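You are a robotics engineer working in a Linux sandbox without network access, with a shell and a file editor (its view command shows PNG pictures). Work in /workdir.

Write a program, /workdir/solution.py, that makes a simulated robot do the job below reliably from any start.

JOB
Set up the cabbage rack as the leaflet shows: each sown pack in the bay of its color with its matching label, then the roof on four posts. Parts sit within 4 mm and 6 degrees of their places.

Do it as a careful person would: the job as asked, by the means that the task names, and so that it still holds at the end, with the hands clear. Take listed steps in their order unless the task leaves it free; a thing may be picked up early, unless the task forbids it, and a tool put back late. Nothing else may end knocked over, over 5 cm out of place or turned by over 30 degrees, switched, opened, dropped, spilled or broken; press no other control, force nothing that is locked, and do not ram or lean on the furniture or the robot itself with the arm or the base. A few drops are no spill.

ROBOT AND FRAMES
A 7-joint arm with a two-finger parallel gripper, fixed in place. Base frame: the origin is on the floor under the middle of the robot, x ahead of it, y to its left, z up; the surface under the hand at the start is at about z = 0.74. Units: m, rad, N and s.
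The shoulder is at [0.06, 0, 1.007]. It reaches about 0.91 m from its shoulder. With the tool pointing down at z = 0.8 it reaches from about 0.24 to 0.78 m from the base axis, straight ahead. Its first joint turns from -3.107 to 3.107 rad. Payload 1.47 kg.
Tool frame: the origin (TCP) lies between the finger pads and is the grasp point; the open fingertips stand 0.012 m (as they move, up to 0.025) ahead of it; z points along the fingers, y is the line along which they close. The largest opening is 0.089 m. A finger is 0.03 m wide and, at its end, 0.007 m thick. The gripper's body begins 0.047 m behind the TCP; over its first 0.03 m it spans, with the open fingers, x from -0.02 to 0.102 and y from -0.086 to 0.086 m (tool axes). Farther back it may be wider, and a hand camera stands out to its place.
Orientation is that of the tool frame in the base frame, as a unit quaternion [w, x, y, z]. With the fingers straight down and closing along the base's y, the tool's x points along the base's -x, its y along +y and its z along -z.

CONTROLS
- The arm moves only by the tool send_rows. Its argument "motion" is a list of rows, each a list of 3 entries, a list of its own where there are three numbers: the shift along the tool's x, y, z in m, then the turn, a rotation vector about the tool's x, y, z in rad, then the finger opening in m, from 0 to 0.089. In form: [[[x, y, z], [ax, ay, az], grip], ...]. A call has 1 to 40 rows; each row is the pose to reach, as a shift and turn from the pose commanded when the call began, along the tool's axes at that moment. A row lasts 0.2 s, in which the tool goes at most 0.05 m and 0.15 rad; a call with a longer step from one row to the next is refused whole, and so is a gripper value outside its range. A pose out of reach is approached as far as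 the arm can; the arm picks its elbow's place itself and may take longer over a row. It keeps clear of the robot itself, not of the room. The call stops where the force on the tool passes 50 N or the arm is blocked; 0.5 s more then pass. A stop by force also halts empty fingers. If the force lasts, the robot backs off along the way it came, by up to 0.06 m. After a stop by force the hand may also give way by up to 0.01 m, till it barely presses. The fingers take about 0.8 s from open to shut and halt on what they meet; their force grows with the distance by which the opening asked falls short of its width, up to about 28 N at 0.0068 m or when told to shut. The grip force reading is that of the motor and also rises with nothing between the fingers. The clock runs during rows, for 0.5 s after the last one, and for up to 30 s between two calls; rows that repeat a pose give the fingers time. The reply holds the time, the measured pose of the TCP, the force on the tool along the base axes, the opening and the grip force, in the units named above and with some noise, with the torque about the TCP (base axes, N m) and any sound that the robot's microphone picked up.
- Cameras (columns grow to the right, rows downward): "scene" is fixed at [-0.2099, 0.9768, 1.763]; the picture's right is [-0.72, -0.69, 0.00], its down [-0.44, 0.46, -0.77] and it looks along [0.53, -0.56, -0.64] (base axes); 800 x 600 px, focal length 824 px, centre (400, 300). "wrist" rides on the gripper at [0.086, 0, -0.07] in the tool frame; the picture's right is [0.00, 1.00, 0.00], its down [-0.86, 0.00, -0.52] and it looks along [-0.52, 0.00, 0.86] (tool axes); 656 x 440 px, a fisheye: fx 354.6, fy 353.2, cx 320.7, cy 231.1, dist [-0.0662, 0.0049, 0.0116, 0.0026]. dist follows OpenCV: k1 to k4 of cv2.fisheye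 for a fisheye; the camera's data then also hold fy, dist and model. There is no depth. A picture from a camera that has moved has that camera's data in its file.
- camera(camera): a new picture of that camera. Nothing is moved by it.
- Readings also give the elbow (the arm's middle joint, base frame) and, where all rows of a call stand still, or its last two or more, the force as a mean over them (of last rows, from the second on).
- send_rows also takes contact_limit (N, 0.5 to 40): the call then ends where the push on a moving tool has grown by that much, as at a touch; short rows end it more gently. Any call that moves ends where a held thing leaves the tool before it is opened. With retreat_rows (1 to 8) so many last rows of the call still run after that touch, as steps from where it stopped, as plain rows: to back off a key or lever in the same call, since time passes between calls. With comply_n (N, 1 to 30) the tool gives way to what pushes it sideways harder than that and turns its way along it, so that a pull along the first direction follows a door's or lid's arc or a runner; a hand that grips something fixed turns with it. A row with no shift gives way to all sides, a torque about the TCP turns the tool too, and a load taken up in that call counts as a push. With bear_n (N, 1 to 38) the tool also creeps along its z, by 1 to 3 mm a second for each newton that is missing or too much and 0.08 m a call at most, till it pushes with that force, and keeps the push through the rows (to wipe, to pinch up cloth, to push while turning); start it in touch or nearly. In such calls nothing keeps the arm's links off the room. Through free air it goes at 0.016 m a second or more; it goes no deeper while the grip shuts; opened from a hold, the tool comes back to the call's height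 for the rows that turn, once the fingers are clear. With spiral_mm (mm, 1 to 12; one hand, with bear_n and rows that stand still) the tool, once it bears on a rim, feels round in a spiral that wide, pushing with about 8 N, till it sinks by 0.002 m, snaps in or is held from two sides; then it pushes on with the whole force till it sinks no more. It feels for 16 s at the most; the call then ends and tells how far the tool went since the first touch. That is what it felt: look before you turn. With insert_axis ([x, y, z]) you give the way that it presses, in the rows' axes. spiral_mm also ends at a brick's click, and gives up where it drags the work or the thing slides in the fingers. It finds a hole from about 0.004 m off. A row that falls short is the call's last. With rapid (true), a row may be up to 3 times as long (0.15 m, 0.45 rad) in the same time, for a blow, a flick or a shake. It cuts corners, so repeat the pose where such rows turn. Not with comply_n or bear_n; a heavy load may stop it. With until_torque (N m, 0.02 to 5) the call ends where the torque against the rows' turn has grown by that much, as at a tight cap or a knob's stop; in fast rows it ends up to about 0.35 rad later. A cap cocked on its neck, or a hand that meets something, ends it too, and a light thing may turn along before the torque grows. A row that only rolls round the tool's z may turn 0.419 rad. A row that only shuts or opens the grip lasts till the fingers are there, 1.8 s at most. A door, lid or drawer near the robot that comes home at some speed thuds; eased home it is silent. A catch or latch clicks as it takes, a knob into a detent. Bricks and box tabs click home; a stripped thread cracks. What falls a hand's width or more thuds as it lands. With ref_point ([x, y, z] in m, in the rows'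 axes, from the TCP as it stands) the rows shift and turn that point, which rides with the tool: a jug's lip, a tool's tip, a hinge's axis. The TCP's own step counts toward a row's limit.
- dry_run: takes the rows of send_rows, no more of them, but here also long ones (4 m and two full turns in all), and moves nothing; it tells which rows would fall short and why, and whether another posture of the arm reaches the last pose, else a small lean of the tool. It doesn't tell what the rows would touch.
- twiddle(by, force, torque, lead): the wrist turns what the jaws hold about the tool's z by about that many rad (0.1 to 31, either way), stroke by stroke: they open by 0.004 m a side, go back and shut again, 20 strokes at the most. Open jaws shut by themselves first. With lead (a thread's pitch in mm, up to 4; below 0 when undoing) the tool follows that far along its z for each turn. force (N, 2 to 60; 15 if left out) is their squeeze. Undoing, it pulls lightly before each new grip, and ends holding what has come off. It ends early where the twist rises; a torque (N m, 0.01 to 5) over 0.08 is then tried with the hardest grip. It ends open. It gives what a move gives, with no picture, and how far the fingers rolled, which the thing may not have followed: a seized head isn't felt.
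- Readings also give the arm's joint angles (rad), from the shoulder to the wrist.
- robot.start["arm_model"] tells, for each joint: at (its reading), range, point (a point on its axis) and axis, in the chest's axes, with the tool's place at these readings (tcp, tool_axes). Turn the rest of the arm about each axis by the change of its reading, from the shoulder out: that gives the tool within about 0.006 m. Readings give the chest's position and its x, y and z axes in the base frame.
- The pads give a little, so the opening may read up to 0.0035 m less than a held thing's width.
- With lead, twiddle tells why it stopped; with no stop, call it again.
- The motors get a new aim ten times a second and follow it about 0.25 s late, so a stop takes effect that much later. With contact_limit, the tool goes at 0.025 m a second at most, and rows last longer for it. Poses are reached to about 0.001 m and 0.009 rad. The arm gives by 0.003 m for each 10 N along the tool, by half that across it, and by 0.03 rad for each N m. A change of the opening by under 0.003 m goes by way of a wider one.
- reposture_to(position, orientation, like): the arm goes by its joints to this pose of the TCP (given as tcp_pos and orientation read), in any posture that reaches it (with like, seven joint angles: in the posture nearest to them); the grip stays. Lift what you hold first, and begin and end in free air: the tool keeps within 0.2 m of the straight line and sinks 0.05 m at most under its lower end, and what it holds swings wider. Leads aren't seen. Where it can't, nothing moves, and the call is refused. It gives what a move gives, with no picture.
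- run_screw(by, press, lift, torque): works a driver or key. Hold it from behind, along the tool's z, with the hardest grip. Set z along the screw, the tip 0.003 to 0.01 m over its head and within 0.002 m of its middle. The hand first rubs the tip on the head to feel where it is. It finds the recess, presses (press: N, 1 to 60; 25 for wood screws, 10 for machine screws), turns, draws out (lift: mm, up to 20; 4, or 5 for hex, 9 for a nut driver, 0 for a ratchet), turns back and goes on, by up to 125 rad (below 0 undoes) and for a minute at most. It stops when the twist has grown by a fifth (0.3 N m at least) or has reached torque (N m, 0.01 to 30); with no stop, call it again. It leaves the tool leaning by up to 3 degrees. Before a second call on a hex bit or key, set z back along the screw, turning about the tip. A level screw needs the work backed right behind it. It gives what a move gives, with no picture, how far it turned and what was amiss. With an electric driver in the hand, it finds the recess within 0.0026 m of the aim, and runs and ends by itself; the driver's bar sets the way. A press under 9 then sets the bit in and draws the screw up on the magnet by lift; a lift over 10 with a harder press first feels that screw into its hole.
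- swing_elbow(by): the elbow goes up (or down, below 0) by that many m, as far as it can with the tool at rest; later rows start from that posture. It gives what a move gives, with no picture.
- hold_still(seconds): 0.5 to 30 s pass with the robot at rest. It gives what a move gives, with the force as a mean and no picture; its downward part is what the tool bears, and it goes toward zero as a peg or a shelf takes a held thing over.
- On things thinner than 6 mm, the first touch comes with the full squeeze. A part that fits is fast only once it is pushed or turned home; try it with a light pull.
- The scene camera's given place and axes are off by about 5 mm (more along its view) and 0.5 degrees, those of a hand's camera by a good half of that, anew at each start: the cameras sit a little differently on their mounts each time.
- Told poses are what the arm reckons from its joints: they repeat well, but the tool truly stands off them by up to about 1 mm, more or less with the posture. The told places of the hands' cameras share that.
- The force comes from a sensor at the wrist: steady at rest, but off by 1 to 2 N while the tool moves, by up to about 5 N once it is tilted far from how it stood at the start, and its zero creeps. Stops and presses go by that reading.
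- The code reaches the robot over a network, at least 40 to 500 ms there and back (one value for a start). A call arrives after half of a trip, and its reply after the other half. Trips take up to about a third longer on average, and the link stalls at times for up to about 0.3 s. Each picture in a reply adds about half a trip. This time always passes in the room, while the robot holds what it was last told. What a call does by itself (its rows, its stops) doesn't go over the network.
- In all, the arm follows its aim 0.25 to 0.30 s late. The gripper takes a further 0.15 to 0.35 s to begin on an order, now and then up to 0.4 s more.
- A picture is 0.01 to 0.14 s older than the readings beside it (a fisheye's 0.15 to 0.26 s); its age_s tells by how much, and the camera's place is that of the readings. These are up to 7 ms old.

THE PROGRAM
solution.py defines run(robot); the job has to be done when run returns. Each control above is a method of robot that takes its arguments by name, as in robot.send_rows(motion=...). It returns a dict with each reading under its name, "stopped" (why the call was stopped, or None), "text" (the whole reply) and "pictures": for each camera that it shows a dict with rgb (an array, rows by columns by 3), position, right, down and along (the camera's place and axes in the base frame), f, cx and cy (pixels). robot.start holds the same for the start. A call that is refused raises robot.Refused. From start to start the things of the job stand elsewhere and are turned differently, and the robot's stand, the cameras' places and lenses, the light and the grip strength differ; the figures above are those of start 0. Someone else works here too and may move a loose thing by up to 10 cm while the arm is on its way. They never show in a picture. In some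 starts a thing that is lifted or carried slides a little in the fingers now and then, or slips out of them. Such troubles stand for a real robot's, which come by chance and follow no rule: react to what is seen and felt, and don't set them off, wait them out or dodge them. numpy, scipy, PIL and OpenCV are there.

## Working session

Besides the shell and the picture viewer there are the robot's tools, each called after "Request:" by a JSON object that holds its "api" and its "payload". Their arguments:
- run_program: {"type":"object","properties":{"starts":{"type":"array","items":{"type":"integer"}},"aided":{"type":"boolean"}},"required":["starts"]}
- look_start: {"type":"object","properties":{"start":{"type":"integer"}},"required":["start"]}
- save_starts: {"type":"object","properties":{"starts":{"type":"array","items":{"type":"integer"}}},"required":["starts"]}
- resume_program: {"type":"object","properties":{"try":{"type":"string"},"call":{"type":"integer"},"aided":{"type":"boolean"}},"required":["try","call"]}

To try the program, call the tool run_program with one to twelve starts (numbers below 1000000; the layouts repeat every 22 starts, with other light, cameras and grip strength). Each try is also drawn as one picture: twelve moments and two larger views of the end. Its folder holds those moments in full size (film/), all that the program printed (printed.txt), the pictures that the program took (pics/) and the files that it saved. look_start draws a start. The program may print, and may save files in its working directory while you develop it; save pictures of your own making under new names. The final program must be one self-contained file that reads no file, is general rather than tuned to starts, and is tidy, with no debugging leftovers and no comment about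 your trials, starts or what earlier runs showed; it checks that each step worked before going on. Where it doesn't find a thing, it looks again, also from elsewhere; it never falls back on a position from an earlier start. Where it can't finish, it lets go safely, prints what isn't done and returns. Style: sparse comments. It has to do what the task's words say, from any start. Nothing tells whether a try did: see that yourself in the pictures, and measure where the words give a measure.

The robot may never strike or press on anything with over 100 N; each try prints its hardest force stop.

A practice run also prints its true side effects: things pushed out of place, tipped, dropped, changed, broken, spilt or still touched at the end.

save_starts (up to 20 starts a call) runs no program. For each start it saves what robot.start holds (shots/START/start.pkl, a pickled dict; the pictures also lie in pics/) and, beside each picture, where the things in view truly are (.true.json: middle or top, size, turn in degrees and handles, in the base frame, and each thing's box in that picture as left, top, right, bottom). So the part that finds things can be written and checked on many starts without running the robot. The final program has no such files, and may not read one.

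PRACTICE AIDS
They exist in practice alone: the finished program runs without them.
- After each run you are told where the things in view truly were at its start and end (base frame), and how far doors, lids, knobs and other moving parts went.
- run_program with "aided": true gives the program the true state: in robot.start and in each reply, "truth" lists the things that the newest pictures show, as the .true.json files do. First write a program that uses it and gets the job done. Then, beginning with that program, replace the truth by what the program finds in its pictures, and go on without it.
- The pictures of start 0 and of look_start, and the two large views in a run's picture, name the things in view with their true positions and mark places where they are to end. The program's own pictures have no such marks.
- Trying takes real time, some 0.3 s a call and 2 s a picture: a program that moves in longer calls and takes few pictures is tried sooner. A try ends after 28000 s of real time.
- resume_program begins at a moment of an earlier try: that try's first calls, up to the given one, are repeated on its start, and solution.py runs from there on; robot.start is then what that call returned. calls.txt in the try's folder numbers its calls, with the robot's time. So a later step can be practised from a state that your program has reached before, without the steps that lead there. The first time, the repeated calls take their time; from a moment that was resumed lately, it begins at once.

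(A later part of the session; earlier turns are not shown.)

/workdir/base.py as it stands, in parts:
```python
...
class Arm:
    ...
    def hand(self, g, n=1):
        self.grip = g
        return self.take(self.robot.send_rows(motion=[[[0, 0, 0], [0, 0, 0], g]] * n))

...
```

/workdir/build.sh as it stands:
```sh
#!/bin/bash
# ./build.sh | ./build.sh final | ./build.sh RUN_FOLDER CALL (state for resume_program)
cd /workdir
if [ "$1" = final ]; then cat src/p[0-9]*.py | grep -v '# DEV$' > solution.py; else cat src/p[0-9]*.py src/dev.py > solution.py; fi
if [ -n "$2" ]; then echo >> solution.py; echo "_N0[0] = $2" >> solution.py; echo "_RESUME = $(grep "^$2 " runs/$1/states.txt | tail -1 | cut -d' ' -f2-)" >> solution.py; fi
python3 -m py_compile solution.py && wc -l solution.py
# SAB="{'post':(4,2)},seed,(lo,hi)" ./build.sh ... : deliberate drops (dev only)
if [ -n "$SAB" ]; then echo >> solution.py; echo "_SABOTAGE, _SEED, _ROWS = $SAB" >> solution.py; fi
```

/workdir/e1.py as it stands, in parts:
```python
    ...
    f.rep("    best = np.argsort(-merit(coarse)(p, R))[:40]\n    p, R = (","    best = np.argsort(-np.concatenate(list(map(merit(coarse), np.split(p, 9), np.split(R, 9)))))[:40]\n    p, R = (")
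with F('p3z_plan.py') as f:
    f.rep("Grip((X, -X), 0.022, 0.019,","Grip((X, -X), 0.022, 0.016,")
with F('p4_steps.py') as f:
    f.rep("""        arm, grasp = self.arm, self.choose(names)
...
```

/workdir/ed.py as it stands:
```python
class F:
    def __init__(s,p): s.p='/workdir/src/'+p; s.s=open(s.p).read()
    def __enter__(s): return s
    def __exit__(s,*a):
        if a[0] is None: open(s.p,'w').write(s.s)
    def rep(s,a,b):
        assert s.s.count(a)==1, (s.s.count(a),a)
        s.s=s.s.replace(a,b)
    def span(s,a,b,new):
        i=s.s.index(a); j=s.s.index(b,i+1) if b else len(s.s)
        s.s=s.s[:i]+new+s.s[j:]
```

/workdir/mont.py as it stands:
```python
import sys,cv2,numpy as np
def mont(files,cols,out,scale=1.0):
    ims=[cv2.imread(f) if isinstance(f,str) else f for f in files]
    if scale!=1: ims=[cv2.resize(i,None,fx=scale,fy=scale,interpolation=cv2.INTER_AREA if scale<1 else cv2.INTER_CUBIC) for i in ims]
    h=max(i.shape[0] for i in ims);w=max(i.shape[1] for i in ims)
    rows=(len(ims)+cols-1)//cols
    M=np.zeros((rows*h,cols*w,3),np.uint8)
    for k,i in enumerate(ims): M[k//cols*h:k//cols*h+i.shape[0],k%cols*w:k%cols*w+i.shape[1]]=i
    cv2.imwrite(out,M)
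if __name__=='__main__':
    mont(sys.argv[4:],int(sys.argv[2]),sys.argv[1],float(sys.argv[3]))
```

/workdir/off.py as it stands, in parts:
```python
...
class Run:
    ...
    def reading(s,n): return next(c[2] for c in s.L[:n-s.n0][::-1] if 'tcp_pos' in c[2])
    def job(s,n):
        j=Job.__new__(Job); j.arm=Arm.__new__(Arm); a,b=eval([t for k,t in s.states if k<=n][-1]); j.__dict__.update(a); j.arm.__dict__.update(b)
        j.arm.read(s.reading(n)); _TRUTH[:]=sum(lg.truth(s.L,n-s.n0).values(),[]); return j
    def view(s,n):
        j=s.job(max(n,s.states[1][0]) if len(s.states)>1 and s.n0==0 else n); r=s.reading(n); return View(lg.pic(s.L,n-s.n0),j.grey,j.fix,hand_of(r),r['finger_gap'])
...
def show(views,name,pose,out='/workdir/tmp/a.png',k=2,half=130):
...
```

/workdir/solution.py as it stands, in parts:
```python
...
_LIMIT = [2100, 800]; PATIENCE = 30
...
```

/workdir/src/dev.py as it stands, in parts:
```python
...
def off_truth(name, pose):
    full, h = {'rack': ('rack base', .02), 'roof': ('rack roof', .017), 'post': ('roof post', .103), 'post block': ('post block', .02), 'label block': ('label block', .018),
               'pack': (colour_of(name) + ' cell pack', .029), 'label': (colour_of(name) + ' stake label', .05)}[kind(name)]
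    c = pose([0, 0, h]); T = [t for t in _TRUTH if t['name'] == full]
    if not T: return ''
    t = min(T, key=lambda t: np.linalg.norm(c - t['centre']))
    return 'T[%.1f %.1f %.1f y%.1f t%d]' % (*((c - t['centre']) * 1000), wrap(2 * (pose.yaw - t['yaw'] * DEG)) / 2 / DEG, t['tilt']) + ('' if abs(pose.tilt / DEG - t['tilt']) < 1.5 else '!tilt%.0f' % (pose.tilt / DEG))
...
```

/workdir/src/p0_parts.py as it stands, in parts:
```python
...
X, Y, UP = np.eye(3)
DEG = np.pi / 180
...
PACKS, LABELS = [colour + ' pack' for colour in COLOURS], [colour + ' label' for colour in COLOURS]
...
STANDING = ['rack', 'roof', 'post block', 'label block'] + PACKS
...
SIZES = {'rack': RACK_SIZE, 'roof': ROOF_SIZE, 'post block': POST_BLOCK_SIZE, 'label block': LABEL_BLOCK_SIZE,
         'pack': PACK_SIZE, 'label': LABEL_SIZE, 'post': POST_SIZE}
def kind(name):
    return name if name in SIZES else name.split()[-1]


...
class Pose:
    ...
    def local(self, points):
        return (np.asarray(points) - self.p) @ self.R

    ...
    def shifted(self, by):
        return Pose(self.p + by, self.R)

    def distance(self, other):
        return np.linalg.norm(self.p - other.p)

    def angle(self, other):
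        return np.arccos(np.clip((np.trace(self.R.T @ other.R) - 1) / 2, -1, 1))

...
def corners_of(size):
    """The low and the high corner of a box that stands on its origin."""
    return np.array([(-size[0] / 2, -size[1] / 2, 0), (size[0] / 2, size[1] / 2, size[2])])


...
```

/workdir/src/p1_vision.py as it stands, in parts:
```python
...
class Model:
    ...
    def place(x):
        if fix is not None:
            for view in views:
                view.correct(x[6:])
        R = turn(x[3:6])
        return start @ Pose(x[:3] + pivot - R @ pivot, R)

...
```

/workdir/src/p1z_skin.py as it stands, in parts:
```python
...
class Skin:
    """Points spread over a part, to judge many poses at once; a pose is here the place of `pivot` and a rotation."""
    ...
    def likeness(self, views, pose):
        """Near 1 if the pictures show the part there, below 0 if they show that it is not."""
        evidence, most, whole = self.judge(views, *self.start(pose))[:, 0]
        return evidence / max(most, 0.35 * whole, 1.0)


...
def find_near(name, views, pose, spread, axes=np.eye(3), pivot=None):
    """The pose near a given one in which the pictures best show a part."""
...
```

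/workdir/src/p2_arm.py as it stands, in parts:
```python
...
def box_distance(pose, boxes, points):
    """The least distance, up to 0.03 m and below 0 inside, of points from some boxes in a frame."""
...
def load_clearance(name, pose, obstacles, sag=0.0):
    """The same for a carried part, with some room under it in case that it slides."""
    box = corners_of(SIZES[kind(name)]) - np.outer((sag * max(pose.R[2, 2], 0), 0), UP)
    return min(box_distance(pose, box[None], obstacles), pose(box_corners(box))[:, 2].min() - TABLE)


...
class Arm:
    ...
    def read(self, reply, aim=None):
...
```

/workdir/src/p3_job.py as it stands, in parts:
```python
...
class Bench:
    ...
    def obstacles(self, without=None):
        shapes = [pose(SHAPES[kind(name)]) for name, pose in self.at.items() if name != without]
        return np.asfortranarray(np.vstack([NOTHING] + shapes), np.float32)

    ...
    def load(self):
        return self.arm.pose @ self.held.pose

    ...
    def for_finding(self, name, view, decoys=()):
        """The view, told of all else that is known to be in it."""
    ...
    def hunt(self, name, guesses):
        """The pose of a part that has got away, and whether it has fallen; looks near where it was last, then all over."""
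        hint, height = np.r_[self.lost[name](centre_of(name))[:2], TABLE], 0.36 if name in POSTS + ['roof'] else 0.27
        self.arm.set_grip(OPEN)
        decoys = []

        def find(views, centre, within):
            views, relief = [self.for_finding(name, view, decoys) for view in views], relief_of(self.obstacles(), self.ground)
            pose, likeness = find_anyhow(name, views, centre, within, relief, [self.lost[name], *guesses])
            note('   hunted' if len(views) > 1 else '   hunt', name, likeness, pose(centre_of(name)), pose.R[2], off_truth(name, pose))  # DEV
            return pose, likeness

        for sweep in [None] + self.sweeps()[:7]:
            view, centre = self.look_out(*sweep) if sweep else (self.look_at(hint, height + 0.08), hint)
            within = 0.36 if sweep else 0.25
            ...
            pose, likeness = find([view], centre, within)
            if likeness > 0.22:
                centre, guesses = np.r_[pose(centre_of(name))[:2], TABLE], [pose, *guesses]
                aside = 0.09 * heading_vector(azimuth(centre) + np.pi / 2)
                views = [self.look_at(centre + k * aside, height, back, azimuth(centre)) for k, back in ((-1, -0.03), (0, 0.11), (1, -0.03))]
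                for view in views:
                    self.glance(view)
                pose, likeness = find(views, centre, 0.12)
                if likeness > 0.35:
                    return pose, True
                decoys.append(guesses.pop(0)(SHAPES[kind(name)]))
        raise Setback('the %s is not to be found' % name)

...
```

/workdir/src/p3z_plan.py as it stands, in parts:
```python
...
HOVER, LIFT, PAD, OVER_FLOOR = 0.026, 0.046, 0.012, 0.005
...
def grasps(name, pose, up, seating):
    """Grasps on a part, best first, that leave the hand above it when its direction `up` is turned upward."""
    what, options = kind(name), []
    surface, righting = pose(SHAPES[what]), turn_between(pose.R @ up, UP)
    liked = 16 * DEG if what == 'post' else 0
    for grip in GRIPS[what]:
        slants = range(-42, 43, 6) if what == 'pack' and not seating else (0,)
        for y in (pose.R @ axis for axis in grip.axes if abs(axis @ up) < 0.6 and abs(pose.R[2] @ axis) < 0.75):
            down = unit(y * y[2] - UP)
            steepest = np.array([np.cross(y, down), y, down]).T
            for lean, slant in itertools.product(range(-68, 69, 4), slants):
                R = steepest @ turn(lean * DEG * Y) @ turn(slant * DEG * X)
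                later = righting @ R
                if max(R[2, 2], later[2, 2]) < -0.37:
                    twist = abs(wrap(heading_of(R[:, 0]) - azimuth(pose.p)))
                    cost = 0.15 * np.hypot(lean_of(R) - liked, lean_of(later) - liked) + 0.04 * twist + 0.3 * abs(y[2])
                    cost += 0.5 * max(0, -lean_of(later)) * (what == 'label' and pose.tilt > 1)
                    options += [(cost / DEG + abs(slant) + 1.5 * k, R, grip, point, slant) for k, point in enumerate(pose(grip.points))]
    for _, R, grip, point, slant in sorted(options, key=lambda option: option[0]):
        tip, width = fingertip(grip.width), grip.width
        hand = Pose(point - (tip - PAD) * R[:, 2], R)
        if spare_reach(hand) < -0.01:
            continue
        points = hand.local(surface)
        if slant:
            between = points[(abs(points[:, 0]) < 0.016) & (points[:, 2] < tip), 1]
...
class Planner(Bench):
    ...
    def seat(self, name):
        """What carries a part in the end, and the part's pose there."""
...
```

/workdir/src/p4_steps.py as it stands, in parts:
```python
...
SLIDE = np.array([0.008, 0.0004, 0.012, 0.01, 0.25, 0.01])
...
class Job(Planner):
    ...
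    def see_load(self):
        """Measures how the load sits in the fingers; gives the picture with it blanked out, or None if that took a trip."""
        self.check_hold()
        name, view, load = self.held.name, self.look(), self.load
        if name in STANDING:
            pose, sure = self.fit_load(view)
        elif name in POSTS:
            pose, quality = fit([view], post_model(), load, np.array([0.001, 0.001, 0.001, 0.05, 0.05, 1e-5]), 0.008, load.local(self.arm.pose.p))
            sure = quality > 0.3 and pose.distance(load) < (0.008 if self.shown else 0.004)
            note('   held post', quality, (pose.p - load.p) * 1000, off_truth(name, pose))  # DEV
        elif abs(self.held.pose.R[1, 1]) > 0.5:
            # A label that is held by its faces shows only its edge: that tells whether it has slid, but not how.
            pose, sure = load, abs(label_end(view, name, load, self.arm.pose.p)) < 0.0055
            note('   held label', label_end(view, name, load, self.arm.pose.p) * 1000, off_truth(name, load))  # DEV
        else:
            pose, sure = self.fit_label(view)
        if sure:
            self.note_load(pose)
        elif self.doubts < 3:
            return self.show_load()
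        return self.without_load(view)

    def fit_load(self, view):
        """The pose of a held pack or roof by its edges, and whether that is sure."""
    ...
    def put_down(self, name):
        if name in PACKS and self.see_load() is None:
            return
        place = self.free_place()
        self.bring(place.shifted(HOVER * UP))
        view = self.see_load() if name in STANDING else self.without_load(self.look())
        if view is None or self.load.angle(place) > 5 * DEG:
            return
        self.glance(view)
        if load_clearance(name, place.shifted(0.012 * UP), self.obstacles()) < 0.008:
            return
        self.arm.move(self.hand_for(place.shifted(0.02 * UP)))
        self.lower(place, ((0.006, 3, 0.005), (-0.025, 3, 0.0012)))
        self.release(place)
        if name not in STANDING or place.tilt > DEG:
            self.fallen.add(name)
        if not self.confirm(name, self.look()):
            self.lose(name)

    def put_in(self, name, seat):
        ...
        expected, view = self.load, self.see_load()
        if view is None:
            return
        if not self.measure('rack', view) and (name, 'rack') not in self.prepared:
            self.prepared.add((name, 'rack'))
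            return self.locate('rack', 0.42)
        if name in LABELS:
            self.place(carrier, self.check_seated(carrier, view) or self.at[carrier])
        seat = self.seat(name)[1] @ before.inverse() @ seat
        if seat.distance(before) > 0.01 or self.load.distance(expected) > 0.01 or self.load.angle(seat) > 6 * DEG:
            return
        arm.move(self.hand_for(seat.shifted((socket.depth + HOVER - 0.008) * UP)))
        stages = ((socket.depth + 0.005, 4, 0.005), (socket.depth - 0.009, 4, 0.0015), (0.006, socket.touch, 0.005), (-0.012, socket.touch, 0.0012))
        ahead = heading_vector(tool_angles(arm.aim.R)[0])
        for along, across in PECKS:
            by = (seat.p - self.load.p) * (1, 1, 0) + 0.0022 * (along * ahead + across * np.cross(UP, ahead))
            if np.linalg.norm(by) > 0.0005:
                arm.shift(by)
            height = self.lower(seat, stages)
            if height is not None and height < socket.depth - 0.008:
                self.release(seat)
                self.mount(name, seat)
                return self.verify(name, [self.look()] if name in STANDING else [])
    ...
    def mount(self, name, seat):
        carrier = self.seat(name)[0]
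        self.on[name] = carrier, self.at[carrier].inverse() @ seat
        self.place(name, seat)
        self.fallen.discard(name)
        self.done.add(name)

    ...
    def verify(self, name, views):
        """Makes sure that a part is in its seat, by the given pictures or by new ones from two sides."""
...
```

```bash
cd /workdir && grep -n "" runs/022_start5/notes.txt | sed -n '/SABOTAGE/,$p' | cut -d: -f2- | cut -c1-190 | head -70
```

```text
82 164s SABOTAGE row 7 of 23
83 167s    SOUND ['thud']
84 169s    STOP sabotage [0.568 0.321 0.893] [0.56 0.0454 0.863] [0.1 0 0.1] 0 [0.775 0.518 -0.262 1.57 0.147 1.07 0.632]
84 169s SETBACK the arm was stopped on its way
85 170s LOST yellow pack [0.567 0.321 0.836]
87 172s    measure green pack 0 0.967 0.967 [-2.83 -1.71 0] -0.498 T[-1.6 0.9 0.0 y0.1 t0]
87 172s STEP find_again yellow pack
90 178s    hunt yellow pack 0.914 [0.583 0.324 0.757] [-0.993 0 0.12] T[-0.8 -0.4 0.4 y0.3 t83]
96 187s    hunted yellow pack 0.848 [0.583 0.325 0.757] [-0.993 0 0.12] T[-0.7 1.0 0.4 y0.9 t83]
96 187s STEP pick ['yellow pack', 'green pack']
96 187s    plan yellow pack 2 0.004 [-14.1 25.5 30.9] [147 31.8 -3.49] 0.0658 False
98 195s    confirm yellow pack 0.957 [-0.0312 -0.523 0] T[-1.3 0.7 0.4 y-0.3 t83]
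98 195s    measure green pack 0 0.923 0.985 [0.398 0.818 0.0001] 0.0697 T[-1.2 1.7 0.0 y0.1 t0]
101 203s    gripped yellow pack 0.0631 [0.4 0.2 0.2] [0.264 -0.421 0.126]
102 205s STEP carry
103 205s    held yellow pack 0.151 0.33 [-2.24 -7.75 -3.13] [-4.26 -0.387 -7.28] T[-1.7 9.4 2.5 y63.8 t83]!tilt93
103 205s    held yellow pack 0.226 0.375 [12.8 2.61 1.97] [22.4 -11.4 -175] T[6.0 -0.2 -5.5 y13.4 t83]!tilt78
108 219s    shown 0.928 [-1.2 1.2 -0.622 -5.17 -2.62 -3.74] 0.874 [4.46 -0.336 0.668] [0.542 1.06 -0.188] T[-3.0 -0.9 3.2 y3.3 t87]!tilt90 T[-0.3 1.7 1.0 y2.9 t87]!tilt90
108 219s STEP carry
109 219s    held yellow pack 0 0.34 [0 0 0] [0 0 0] T[-0.3 1.7 1.0 y2.9 t87]!tilt90
109 219s    held yellow pack 0 0.34 [0 0 0] [0 0 0] T[-0.3 1.7 1.0 y2.9 t87]!tilt90
113 225s    shown 0.898 [-1.2 1.3 -0.912 -5.11 -2.6 -3.84] 0.779 [-0.459 0.141 0.277] [-0.0911 -0.256 0.433] T[0.2 1.2 1.2 y3.6 t87]!tilt89 T[0.1 0.7 1.5 y3.4 t87]!tilt90
113 225s STEP carry
114 225s    held yellow pack 0 0.34 [0 0 0] [0 0 0] T[0.1 0.7 1.5 y3.4 t87]!tilt90
114 225s    held yellow pack 0 0.34 [0 0 0] [0 0 0] T[0.1 0.7 1.5 y3.4 t87]!tilt90
118 236s    shown 0.905 [-1.27 1.19 -0.356 -5.27 -2.66 -2.65] 0.513 [1.12 -1.26 0.198] [0.0271 1.41 -0.406] T[-0.4 -0.8 0.0 y36.8 t87]!tilt90 T[0.0 0.1 -1.2 y38.9 t87]!tilt90
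118 236s STEP carry
119 236s    held yellow pack 0.167 0.375 [0.0448 1.55 -2.79] [-0.702 0.354 -1.48] T[1.1 -3.1 -1.4 y-58.3 t87]!tilt90
119 236s    held yellow pack 0.167 0.375 [0.0077 1.55 -2.82] [-0.708 0.365 -1.57] T[1.1 -3.1 -1.4 y-39.9 t87]!tilt90
119 236s    free place 2 0.03 True 0 [0.383 0.234 0.795]
121 244s    held yellow pack 0 0.294 [0 0 0] [0 0 0] T[-1.3 -0.1 -0.1 y2.2 t82]
121 244s    held yellow pack 0.16 0.282 [3.45 1.64 1.62] [-2.67 1.13 179] T[-4.2 -0.5 2.1 y0.4 t82]
121 244s STEP carry
122 244s    held yellow pack 0.176 0.36 [0.164 2.45 -3.39] [-0.558 0.393 -1.57] T[0.6 -3.3 2.2 y2.3 t82]
122 244s    held yellow pack 0.178 0.355 [-0.34 5.1 -2.12] [2.07 0.274 -1.58] T[0.4 -2.1 3.6 y2.3 t82]!tilt85
122 244s    free place 2 0.03 True 0 [0.383 0.234 0.795]
124 248s    held yellow pack 0.176 0.36 [0.166 2.27 -3.3] [-0.526 0.379 -1.49] T[0.6 -3.3 2.2 y2.3 t82]
124 248s    held yellow pack 0.157 0.36 [-0.0466 3.88 -2.96] [1.04 0.346 -1.52] T[0.7 -3.0 3.0 y2.3 t82]!tilt84
124 248s STEP carry
125 248s    held yellow pack 0.176 0.36 [0.189 2.25 -3.43] [-0.559 0.394 -1.51] T[0.7 -3.4 2.2 y2.4 t82]
125 248s    held yellow pack 0.187 0.366 [-1.89 5.04 -2.45] [2.13 0.0419 -1.58] T[2.1 -1.4 3.7 y2.0 t82]!tilt85
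125 248s    free place 2 0.03 True 0 [0.383 0.234 0.795]
127 251s    held yellow pack 0.186 0.375 [-5.51 2.6 -4.87] [-0.488 1.63 -1.62] T[5.7 -1.6 2.3 y3.6 t82]
127 251s    held yellow pack 0.147 0.362 [-5.5 4.77 -2.97] [1.74 1.57 -1.56] T[4.7 -0.2 3.6 y3.5 t82]!tilt85
127 251s STEP carry
128 251s    held yellow pack 0.167 0.267 [-0.275 1.69 0.613] [-0.504 0.0965 -0.515] T[-1.2 0.2 2.1 y2.2 t82]
128 251s    held yellow pack 0.273 0.219 [3.91 5.97 2.7] [3.81 -5.9 -0.0269] T[-3.1 0.9 4.4 y-3.7 t82]!tilt87
128 251s    free place 2 0.03 True 0 [0.383 0.234 0.795]
130 255s    held yellow pack 0.186 0.257 [-0.221 1.35 0.101] [-0.755 0.139 -0.631] T[-0.7 0.3 1.6 y2.2 t82]
130 255s    held yellow pack 0.286 0.226 [-1.9 6.73 0.67] [4.42 -0.0048 -0.251] T[0.6 1.5 4.4 y2.1 t82]!tilt87
130 255s STEP carry
131 255s    held yellow pack 0.188 0.267 [-0.0341 1.16 0.263] [-0.871 0.0667 -0.317] T[-0.9 0.4 1.5 y2.2 t82]
131 255s    held yellow pack 0.188 0.266 [-0.184 1.34 0.218] [-0.78 0.126 -0.594] T[-0.8 0.4 1.6 y2.2 t82]
131 255s    free place 2 0.03 True 0 [0.383 0.234 0.795]
133 259s    held yellow pack 0.163 0.363 [-3.52 2.99 -4.81] [-0.175 -0.158 -1.79] T[5.1 -2.3 2.9 y2.2 t82]
133 259s    held yellow pack 0.202 0.343 [-6.05 2.78 -5.18] [-0.477 0.382 -1.78] T[7.2 -1.3 2.8 y2.8 t82]
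133 259s STEP carry
134 259s    held yellow pack 0.176 0.264 [-0.0804 1.53 0.386] [-0.685 0.0755 -0.32] T[-0.8 -0.1 2.3 y2.7 t82]
134 259s    held yellow pack 0.162 0.359 [2.16 5.99 1.39] [-2.53 5.89 -180] T[-3.7 -1.3 4.6 y4.2 t82]!tilt87
134 259s    free place 2 0.03 True 0 [0.383 0.234 0.795]
136 262s    held yellow pack 0.155 0.359 [0.104 2.84 -3.26] [-0.284 0.393 -1.6] T[1.1 -2.8 2.5 y2.8 t82]
136 262s    held yellow pack 0.361 0.58 [18.8 5.3 7.48] [-14.7 -6.49 176] T[-15.9 -2.5 4.0 y-7.1 t82]!tilt87
136 262s STEP carry
137 262s    held yellow pack 0.2 0.265 [-0.821 1.67 0.258] [-0.668 -0.0217 -0.361] T[-0.1 0.8 1.9 y2.6 t82]
137 262s    held yellow pack 0.231 0.211 [-2.64 6.53 0.119] [3.8 -0.274 -0.114] T[1.8 1.5 4.5 y2.3 t82]!tilt87
137 262s    free place 2 0.03 True 0 [0.383 0.234 0.795]
139 266s    held yellow pack 0.118 0.263 [-1.07 2.03 0.196] [-0.0682 0.192 -2.32] T[0.0 0.8 2.0 y2.5 t82]
139 266s    held yellow pack 0.173 0.262 [0.958 1.7 0.804] [-0.544 1.03 180] T[-1.7 0.3 2.0 y2.2 t82]
139 266s STEP carry
140 266s    held yellow pack 0.14 0.36 [-0.046 2.59 -3.5] [-0.539 0.46 -1.65] T[1.3 -3.0 2.3 y2.9 t82]
```

```bash
cd /workdir && for s in 4 6 8 10 13; do echo == $s; sed -n '/SABOTAGE/,$p' runs/022_start$s/notes.txt | grep -E "plan|gripped|shown|SETBACK|LOST|STOP" | head -9 | cut -c1-200; sed -n '/SABOTAGE/,$p' runs/022_start$s/notes.txt | grep -E " held " | cut -d' ' -f1 | uniq | head -8 | tr '\n' ' '; echo; done; cat lg.py | head -40
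```

```text
== 4
85 189s    STOP sabotage [0.632 0.314 0.864] [0.615 0.193 0.864] [0 0.1 -0.2] 0 [0.422 0.682 0.127 1.39 -0.14 1.02 0.606]
85 189s SETBACK the arm was stopped on its way
86 190s LOST green pack [0.633 0.314 0.806]
97 207s    plan green pack 3 0.004 [-9.36 20.5 29.9] [11.7 -0 -0.882] 0.0604 False
104 225s    gripped green pack 0.06 [1.1 0.7 2] [0.58 0.293 0.829]
110 232s    shown 0.737 [0.97 -0.16 2.07 -0.994 2.23 -3.18] 0.433 [-11.6 3.92 0.411] [-0.101 -17 -0.152] T[-0.9 -1.3 3.9 y-0.5 t91] T[-2.4 -2.8 16.1 y-0.5 t91]
115 238s    shown 0.869 [-1.62 0.616 1.25 -3.84 -2.65 9.32] 0.324 [0.0535 -0.192 0.198] [0.0118 0.0009 -0.0621] T[-3.0 -3.0 15.7 y-1.8 t91] T[-3.1 -3.2 15.6 y-1.8 t91]
120 244s    shown 0.882 [-1.83 1.04 0.717 -3.43 -2.24 8.84] 0.244 [-0.0522 0.105 -0.118] [0.0438 0.0095 -0.0777] T[-2.8 -3.6 15.5 y-1.8 t91] T[-2.7 -3.4 15.6 y-1.7 t91]
129 265s    plan green pack 2 0.004 [-6.35 -13.6 29] [-85.5 -36 -0.253] 0.058 False
106 111 116 121 123 137 142 147 
== 6
65 116s    STOP sabotage [0.606 0.0573 0.863] [0.605 0.0574 0.864] [-0.1 -0.2 -0.3] 0 [0.106 0.374 -0.003 1.86 0.003 0.904 0.155]
65 116s SETBACK the arm was stopped on its way
66 117s LOST yellow pack [0.606 0.0574 0.805]
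77 130s    plan yellow pack 2 0.004 [-13.5 -16.7 29.6] [11 -23.9 -7.09] 0.058 False
83 143s    gripped yellow pack 0.0589 [0 -0.4 0] [-0.134 -0.115 0.165]
89 149s    shown 0.918 [0.885 0.109 -0.908 -1.53 1.92 -1.43] 0.772 [-0.93 3.36 0.315] [0.449 0.373 0.416] T[-0.8 -1.4 -2.1 y-0.8 t89] T[1.0 -0.9 0.6 y-0.5 t89]
94 153s    shown 0.912 [-0.0228 -0.302 -0.615 -1.69 2.2 1.25] 0.434 [-1.83 -0.935 0.0343] [0.144 2.99 -0.122] T[0.7 -0.5 0.6 y-1.5 t91] T[0.0 -0.9 2.4 y-30.6 t91]
99 157s    shown 0.941 [-0.151 -0.265 -0.57 -1.65 2.25 2.36] 0.453 [1.16 -0.382 -0.288] [-0.0416 0.946 -0.276] T[1.0 -1.1 2.3 y-27.8 t91] T[0.7 -0.9 1.1 y81.9 t91]
85 90 95 100 102 103 105 106 
== 8
33 88s    STOP sabotage [0.326 0.267 0.863] [0.569 0.0788 0.864] [-0.3 -0.2 0] 0 [0.457 -0.155 0.33 2.52 0.075 0.766 0.656]
33 88s SETBACK the arm was stopped on its way
34 90s LOST red pack [0.325 0.267 0.806]
45 107s    plan red pack 2 0.004 [14.2 -51.5 30.7] [3.57 35.7 2.15] 0.0609 False
51 124s    gripped red pack 0.06 [-0.8 -0.3 -0.1] [0.286 0.349 0.101]
52 127s    STOP stopped in row 8: the held thing left the tool; the commanded pose is now the measured one [0.314 0.346 0.818] [0.314 0.346 0.818] [-0.3 -0.6 -0.4] 0 [-0.583 -0.417 1.65 2.64 -0.726 0.
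52 127s SETBACK the arm was stopped on its way
53 128s LOST red pack [0.367 0.321 0.802]
66 150s    plan red pack 2 0.004 [14.2 -51.5 30.7] [-1.61 35.7 2.15] 0.0609 False
52 75 80 85 90 92 93 95 
== 10
27 58s    STOP sabotage [0.0693 0.467 0.863] [0.368 0.517 0.863] [-0.1 -0.1 0] 0 [0.909 0.162 0.654 2.21 -0.136 0.81 0.81]
27 58s SETBACK the arm was stopped on its way
28 59s LOST red pack [0.0691 0.466 0.806]
41 80s    plan red pack 2 0.004 [14.2 -51.5 30.7] [30.9 35.7 2.15] 0.0609 False
48 94s    gripped red pack 0.06 [-0.2 -0.2 0] [-0.473 0.103 0.0011]
55 107s    shown 1 [0.284 0.741 2.83 -9.14 8.2 2.19] 0.413 [-2.72 -0.47 0.956] [0.862 -0.153 -1.2] T[0.1 2.6 -0.6 y5.2 t85]!tilt90 T[3.0 1.5 -0.6 y5.2 t85]!tilt89
60 111s    shown 0.984 [0.607 0.817 2.17 -9.06 7.88 2.19] 0.428 [-0.753 -0.0908 0.191] [0.176 0.0004 -0.303] T[2.7 2.0 0.3 y5.2 t85]!tilt89 T[3.5 1.8 0.2 y5.3 t85]!tilt88
65 114s    shown 0.986 [0.377 0.771 2.5 -9.11 8.09 2.11] 0.362 [-0.18 0.201 0.275] [0.461 -0.0004 -0.0999] T[4.0 1.5 0.3 y5.7 t85]!tilt89 T[4.0 1.3 0.3 y5.4 t85]!tilt88
50 56 61 66 68 69 71 72 
== 13
64 129s    STOP sabotage [0.55 0.264 0.892] [0.539 -0.0164 0.863] [-0.4 0.2 0.5] 0 [0.026 0.41 0.538 1.79 -0.244 1.01 -2.45]
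64 129s SETBACK the arm was stopped on its way
65 130s LOST blue pack [0.55 0.264 0.836]
76 148s    plan blue pack 3 0.002 [11.8 18.6 30.2] [-24.4 -11.9 -1.02] 0.0611 False
82 166s    gripped blue pack 0.0605 [0.3 0.4 2.9] [0.21 0.564 0.762]
88 172s    shown 0.916 [0.263 3.06 -0.786 -2.29 5.03 4.37] 0.406 [-3.36 1.02 -0.0198] [0.064 -1.71 0.284] T[-0.5 0.2 1.7 y4.0 t88]!tilt90 T[0.7 -0.2 -1.6 y4.0 t88]!tilt90
93 181s    shown 0.914 [0.466 3.07 -0.7 -2.28 4.82 4.52] 0.36 [2.79 1.19 -0.106] [0.0932 1.75 -0.21] T[0.9 0.1 -1.0 y-6.2 t88]!tilt90 T[1.0 -0.0 1.9 y-6.7 t88]!tilt90
98 186s    shown 0.916 [0.413 3.12 -0.762 -2.22 4.87 4.53] 0.367 [-0.188 0.0923 -0.0987] [-0.399 -0.0003 -0.0998] T[0.8 -0.7 2.2 y-6.6 t88]!tilt90 T[0.7 -0.8 2.2 y-5.3 t88]!tilt90
84 89 94 99 101 102 104 105 
import pickle,cv2,numpy as np,sys
from mont import mont
def load(run):
    s,L=pickle.load(open(f'/workdir/runs/{run}/log.pkl','rb')); return s,L
def pic(L,n,cam='wrist'):
    p=L[n-1][2]['pictures'][cam]; return {**p,'rgb':cv2.imdecode(p['rgb'],1)}
def truth(L,n):
    T={}
    for c in L[:n]:
        t=c[2].get('truth')
        if t:
            t=t if isinstance(t,list) else t['things']
            for name in {x['name'] for x in t}: T[name]=[x for x in t if x['name']==name]
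    return T
if __name__=='__main__':
    s,L=load(sys.argv[1]); n0=int(open(f'/workdir/runs/{sys.argv[1]}/states.txt').read(10).split()[0])
    ns=[int(a)-n0 for a in sys.argv[2:] if a[0]!='x']; sc=[float(a[1:]) for a in sys.argv[2:] if a[0]=='x']
    fs=[]
    for i,n in enumerate(ns):
        p=L[n-1][2]['pictures']; k=list(p)[0]; cv2.imwrite(f'/workdir/tmp/_{i}.png',pic(L,n,k)['rgb'][...,::-1]); fs.append(f'/workdir/tmp/_{i}.png')
    import subprocess; subprocess.run(['python3','/workdir/mont.py','/workdir/tmp/a.png',str(2 if len(fs)<5 and not sc else 3),str(sc[0] if sc else 1.0 if len(fs)<5 else .66),*fs])
```

```bash
cd /workdir && cat > ts1.py <<'E'
from off import *
ims=[]
for run,calls in [('022_start5',(103,121)),('022_start4',(106,121)),('022_start6',(85,102)),('022_start8',(75,92)),('022_start10',(50,68)),('022_start13',(84,101))]:
    R=Run(run)
    for n in calls:
        j=R.job(n-1 if n in (103,106,85,75,50,84) else n); v=R.view(n); j.arm.read(R.reading(n)); name=j.held.name; load=j.load; hand=j.arm.pose
        pose,l=find_near(name,[j.for_finding(name,v)],load,SLIDE+(0,.003,0,.12,0,.12),hand.R,load.local(hand([0,0,PAD])))
        print(run,n,'cam',np.round(load.local(v.camera.p),2),'like %.2f -> %.2f'%(Skin(name,900,np.zeros(3)).likeness([v],load),l),np.round((pose.p-load.p)*1000,1),'%.1f'%(pose.angle(load)/DEG),off_truth(name,load),off_truth(name,pose))
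        ims.append(show([v],name,pose,None,1,130))
cv2.imwrite('tmp/a.png',np.vstack([np.hstack(ims[k::2]) for k in (0,1)]))
E
python3 ts1.py
```

```text
022_start5 103 cam [-0.12 -0.01  0.03] like 0.81 -> 0.99 [-3.9 -1.2 -7.7] 7.8 T[1.2 3.7 -0.0 y-10.1 t83]!tilt93 T[-0.6 1.1 -4.7 y-13.8 t83]!tilt87
022_start5 121 cam [-0.12 -0.01  0.03] like 0.86 -> 0.95 [-3.1 -0.7  0.9] 2.4 T[-1.3 -0.1 -0.1 y2.2 t82] T[-4.9 -1.2 1.0 y3.8 t82]
022_start4 106 cam [-0.08  0.11  0.03] like 0.90 -> 0.95 [1.2 0.6 1.6] 11.6 T[-0.3 -0.6 2.1 y-44.5 t86]!tilt89 T[0.5 0.1 6.3 y-86.1 t86]!tilt84
022_start4 121 cam [-0.1   0.08  0.03] like 0.92 -> 0.93 [0.2 0.3 0.3] 0.8 T[-2.8 -3.6 15.5 y-1.8 t91] T[-2.7 -3.4 16.2 y-5.3 t91]!tilt89
022_start6 85 cam [-0.04  0.09  0.03] like 0.77 -> 0.82 [ 0.3 -2.1 -1.6] 4.2 T[-1.6 -1.8 -0.2 y-0.6 t83] T[-1.2 -3.9 -2.0 y32.1 t83]
022_start6 102 cam [-0.03  0.09  0.03] like 0.86 -> 0.94 [ 4.9  1.2 -1.2] 5.1 T[-0.3 -0.6 0.3 y1.1 t82] T[2.4 0.2 -0.4 y-3.7 t82]
022_start8 75 cam [ 0.12 -0.02  0.03] like 0.83 -> 0.99 [ 1.1  0.1 -6.5] 3.5 T[0.1 -1.1 4.1 y-32.3 t85]!tilt88 T[0.5 -1.1 -2.9 y31.5 t85]!tilt89
022_start8 92 cam [ 0.12 -0.05  0.03] like 0.90 -> 0.98 [-1.3 -1.8  1. ] 0.5 T[-2.0 -0.3 0.2 y0.6 t83] T[-3.2 -1.9 1.1 y0.3 t83]
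022_start10 50 cam [ 0.12 -0.02  0.03] like 0.91 -> 0.97 [ 0.3  2.  -2.1] 2.8 T[1.8 -2.5 0.3 y6.2 t83]!tilt88 T[1.2 -1.1 -1.1 y5.7 t83]!tilt87
022_start10 68 cam [ 0.12 -0.02  0.03] like 0.93 -> 0.95 [ 0.3 -0.1 -0.4] 0.3 T[2.7 -1.4 0.5 y4.5 t82] T[3.0 -1.4 0.1 y4.3 t82]
022_start13 84 cam [ 0.06 -0.08  0.03] like 0.87 -> 0.95 [-1.5  0.9 -4. ] 7.0 T[-0.0 -0.8 1.6 y46.2 t87]!tilt89 T[-1.1 0.1 1.1 y38.9 t87]!tilt82
022_start13 101 cam [ 0.06 -0.08  0.03] like 0.92 -> 0.96 [ 1.9 -0.9 -4. ] 8.3 T[-0.5 -1.3 1.1 y19.3 t81]!tilt83 T[0.8 -1.5 1.2 y21.6 t81]!tilt75
```

View /workdir/tmp/a.png

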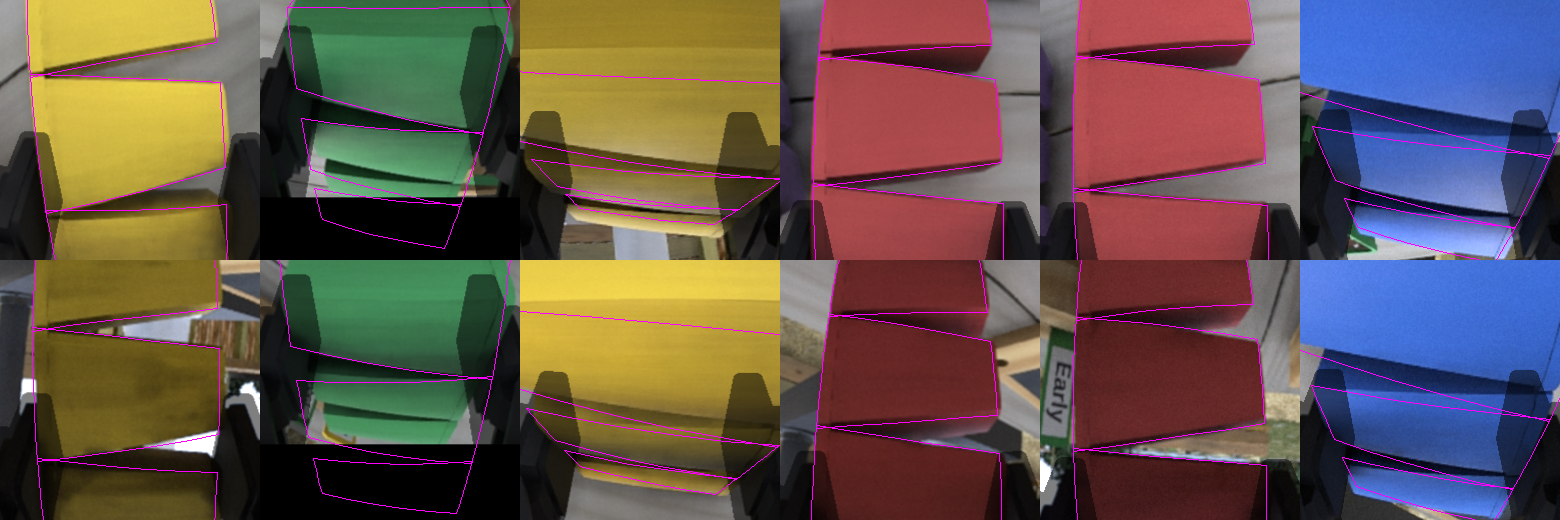

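```bash
cd /workdir && python3 - <<'E'
from ed import F
with F('p4_steps.py') as f:
    f.rep("""        if name in STANDING:
            pose, sure = self.fit_load(view)
""","""        if name in PACKS and abs(self.held.pose.R[1, 2]) > 0.7:
            # A pack that is held on its side shows only a bare wall; it is set down by touch.
            pose, sure = load, True
        elif name in STANDING:
            pose, sure = self.fit_load(view)
""")
    f.rep("if load_clearance(name, place.shifted(0.012 * UP), self.obstacles()) < 0.008:","if box_distance(place, corners_of(SIZES[kind(name)])[None], self.obstacles()) < 0.006:")
with F('p3z_plan.py') as f:
    f.rep("""        slants = range(-42, 43, 6) if what == 'pack' and not seating else (0,)
""","""        slants = range(-42, 43, 6) if what == 'pack' and not seating else (0,)
        places = [((y / 0.012) ** 2 or 1.5 * k, pose((x, y, z))) for k, (x, y, z) in enumerate(grip.points)]
""")
    f.rep("options += [(cost / DEG + abs(slant) + 1.5 * k, R, grip, point, slant) for k, point in enumerate(pose(grip.points))]","options += [(cost / DEG + abs(slant) + worse, R, grip, point, slant) for worse, point in places]")
E
sed -n '/SABOTAGE/,$p' runs/022_start7/notes.txt | grep -vE "measure" | cut -c1-170 | head -60
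```

```text
201 426s SABOTAGE row 2 of 4
203 430s    STOP sabotage [0.612 0.16 0.901] [0.612 0.16 0.902] [-0.1 -0.1 0.1] 0 [0.497 0.424 -0.246 1.69 0.093 1.05 -1.4]
203 430s SETBACK the arm was stopped on its way
204 432s LOST blue label [0.611 0.159 0.826]
206 433s STEP find_again blue label
209 440s    hunt blue label 0.0693 [0.835 0.0676 0.76] [0.188 0.901 0.39] T[225.2 -93.4 -61.9 y-2.1 t2]!tilt67
211 444s    hunt blue label 0.137 [0.613 0.16 0.816] [-0 -0.0085 1] T[3.3 -1.2 -5.8 y0.4 t2]!tilt0
213 448s    hunt blue label 0.0102 [0.637 0.322 0.789] [-0.392 0.0842 -0.916] T[27.2 160.5 -33.2 y57.3 t2]!tilt156
215 454s    hunt blue label 0.163 [0.615 0.169 0.811] [-0.0319 0.0281 0.999] T[4.9 8.1 -10.6 y-1.9 t2]
217 459s    hunt blue label 0.626 [0.658 0.13 0.788] [0.141 -0.398 -0.907] T[47.8 -30.6 -34.4 y-12.4 t2]!tilt155
223 469s    hunted blue label 0.208 [0.611 0.16 0.823] [-0.0108 -0.0307 1] T[0.7 -0.8 0.7 y0.0 t2]
225 475s    hunt blue label 0.034 [0.605 0.22 0.77] [0.604 0.588 0.538] T[-4.8 59.2 -52.2 y-25.3 t2]!tilt57
227 481s    hunt blue label 0 [0.341 0.32 0.776] [0.153 -0.698 -0.699] T[-268.7 159.1 -46.1 y-41.4 t2]!tilt134
229 488s    hunt blue label 0.259 [0.615 0.17 0.815] [0.0253 -0.0175 1] T[5.0 8.8 -6.8 y1.0 t2]
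235 499s    hunted blue label 0.242 [0.611 0.161 0.822] [-0.0104 0.0445 0.999] T[0.9 -0.2 0.0 y-0.9 t2]
235 499s SETBACK the blue label is not to be found
238 504s STEP find_again blue label
240 506s    hunt blue label 0.0484 [0.797 0.216 0.761] [0.21 -0.901 -0.378] T[186.6 55.3 -61.0 y-15.3 t2]!tilt112
242 510s    hunt blue label 0.286 [0.619 0.16 0.852] [-0.0582 -0.385 0.921] T[8.6 -1.3 29.5 y-0.0 t2]!tilt23
246 519s    reposture [0.148 0.112 -0.037 1.42 0.007 1.61 -0.005]
250 524s    hunted blue label 0.232 [0.611 0.16 0.822] [-0.0181 -0.039 0.999] T[1.0 -0.9 0.4 y-0.4 t2]
252 531s    hunt blue label 0.126 [0.563 0.16 0.771] [0.842 -0.0169 0.54] T[-46.8 -1.3 -51.3 y52.2 t2]!tilt57
254 536s    hunt blue label 0.0729 [0.543 0.133 0.782] [0.692 -0.157 -0.705] T[-67.0 -28.2 -40.3 y82.8 t2]!tilt135
256 541s    hunt blue label 0.0736 [0.851 0.529 0.761] [0.664 -0.675 0.32] T[241.4 368.5 -61.3 y-12.8 t2]!tilt71
258 545s    hunt blue label 0.0199 [0.537 0.108 0.771] [-0.855 0.286 -0.432] T[-72.8 -53.4 -51.2 y16.2 t2]!tilt116
260 551s    hunt blue label 0 [0.279 0.339 0.745] [-0.28 0.959 -0.0388] T[-330.8 178.1 -77.5 y71.7 t2]!tilt92
262 558s    hunt blue label 0.0669 [0.613 0.143 0.806] [-0.217 0.0954 -0.971] T[3.2 -17.8 -16.0 y-24.5 t2]!tilt166
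262 558s SETBACK the blue label is not to be found
265 564s rss 288 real 905
265 564s cpu 43.1
```

```bash
cd /workdir && python3 - <<'E'
from ed import F
with F('p4_steps.py') as f:
    f.rep("""        seat = self.seat(name)[1]
        self.at[name], fallen = self.hunt(name, [seat, self.origin or seat])
""","""        seat = self.seat(name)[1]
        if self.lost[name].distance(seat) > 0.001 and np.hypot(*(self.lost[name].p - seat.p)[:2]) < 0.02:
            del self.lost[name]
            self.mount(name, seat)
            return self.verify(name, [])
        self.at[name], fallen = self.hunt(name, [seat, self.origin or seat])
""")
with F('p3_job.py') as f:
    f.rep("""        decoys = []

""","""        decoys, seat = [], guesses[0]

""")
    f.rep("if likeness > 0.35:","if likeness > (0.18 if pose.distance(seat) < 0.004 else 0.35):")
E
tac runs/022_start3/notes.txt | sed '/SABOTAGE/q' | tac | grep -vE "measure" | cut -c1-200 | head -40
```

```text
377 777s SABOTAGE row 13 of 17
379 783s    STOP sabotage [0.615 0.122 1.02] [0.614 0.123 1.02] [-0.3 -0.4 0.3] 0 [0.093 0.319 0.152 1.48 -0.047 1.35 0.204]
379 783s SETBACK the arm was stopped on its way
380 784s LOST roof [0.616 0.122 0.981]
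382 786s    searched rack 0.331 [0.0142 -0.487 -0.0043]
382 786s STEP find_again roof
385 791s    hunt roof 0.729 [0.634 0.167 0.862] [-0.216 -0.964 -0.154] T[-16.5 41.9 -16.5 y-0.5 t90]!tilt99
391 800s    searched rack 0.358 [-0.0596 0.0879 -0.0042]
391 800s    searched rack 0.476 [0.231 0.0487 -0.0044]
391 800s    hunted roof 0.996 [0.655 0.266 0.935] [0.983 0.142 0.118] T[21.2 150.6 59.2 y-82.4 t90]!tilt83
391 800s STEP pick ['roof']
391 800s    drag roof [0.655 0.26 1.03] [-5.9 0 15] [-0.0225 0.039 0]
392 806s SETBACK no clear way
395 809s STEP pick ['roof']
395 809s    drag roof [0.651 0.259 1.05] [-5.81 -0 15] [-0.0225 0.039 0]
395 809s SETBACK no clear way
398 812s STEP pick ['roof']
398 812s    drag roof [0.658 0.26 1.02] [-6 0 15] [-0.0225 0.039 0]
398 812s SETBACK no clear way
400 814s STEP pick ['roof']
400 814s    drag roof [0.647 0.259 1.07] [-5.72 -0 15] [-0.0225 0.039 0]
400 814s SETBACK no clear way
402 816s STEP pick ['roof']
402 816s    drag roof [0.663 0.267 0.993] [23.9 -0 0] [-0.0225 0.039 0]
402 816s    tight way -0.00121 [0.0092 -0.0155] [0.663 0.267 1.02]
402 816s SETBACK no clear way
404 817s STEP pick ['roof']
404 817s    drag roof [0.657 0.275 1.03] [24.1 20 -15] [-0.0225 0.039 0]
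404 817s SETBACK no clear way
407 822s rss 287 real 1.33e+03
407 822s cpu 42.6
```

```bash
cd /workdir && python3 lg.py 022_start3 385 387 389 391 x.6; ls runs/022_start3 runs/022_start3/film | head -30 | tr '\n' ' '
```

```text
runs/022_start3: calls.txt film film.png log.pkl notes.txt pics printed.txt solution.py states.txt  runs/022_start3/film: 00_0s.png 01_42s.png 02_83s.png 03_108s.png 04_153s.png 05_216s.png 06_306s.png 07_410s.png 08_516s.png 09_604s.png 10_714s.png 11_822s.png 
```

View /workdir/tmp/a.png

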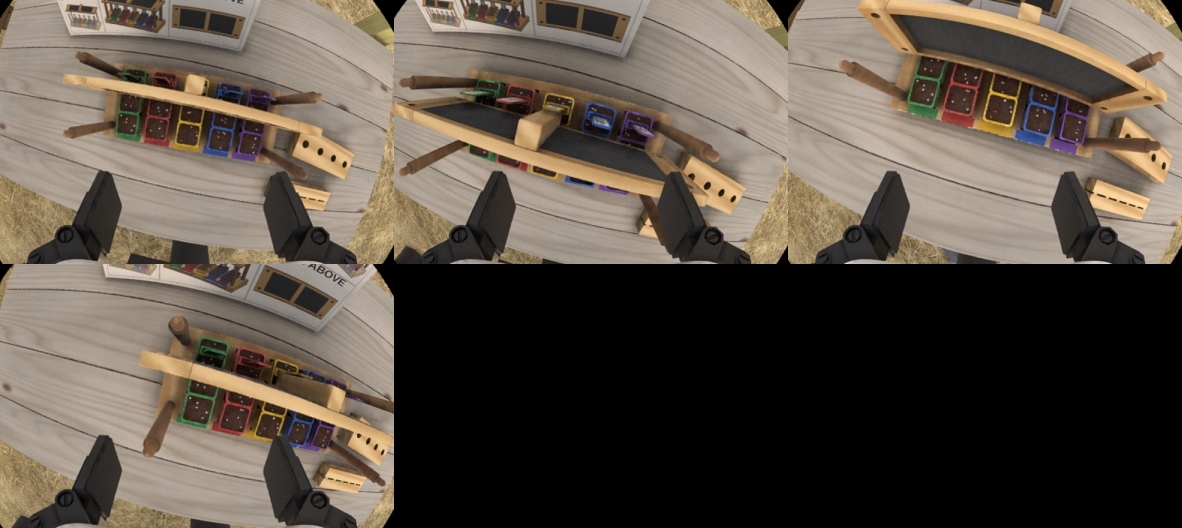

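```bash
cd /workdir && cat >> build.sh <<'E'
if [ -n "$ONLY" ]; then echo >> solution.py; echo "PARTS[$ONLY:] = []; _LIMIT[0] = ${LIMIT:-1100}" >> solution.py; fi
E
SAB="{'pack':(5,2)},2,(5,26)" ONLY=5 ./build.sh; tail -3 solution.py
```

```text
2093 solution.py
_SABOTAGE, _SEED, _ROWS = {'pack':(5,2)},2,(5,26)

PARTS[5:] = []; _LIMIT[0] = 1100
```

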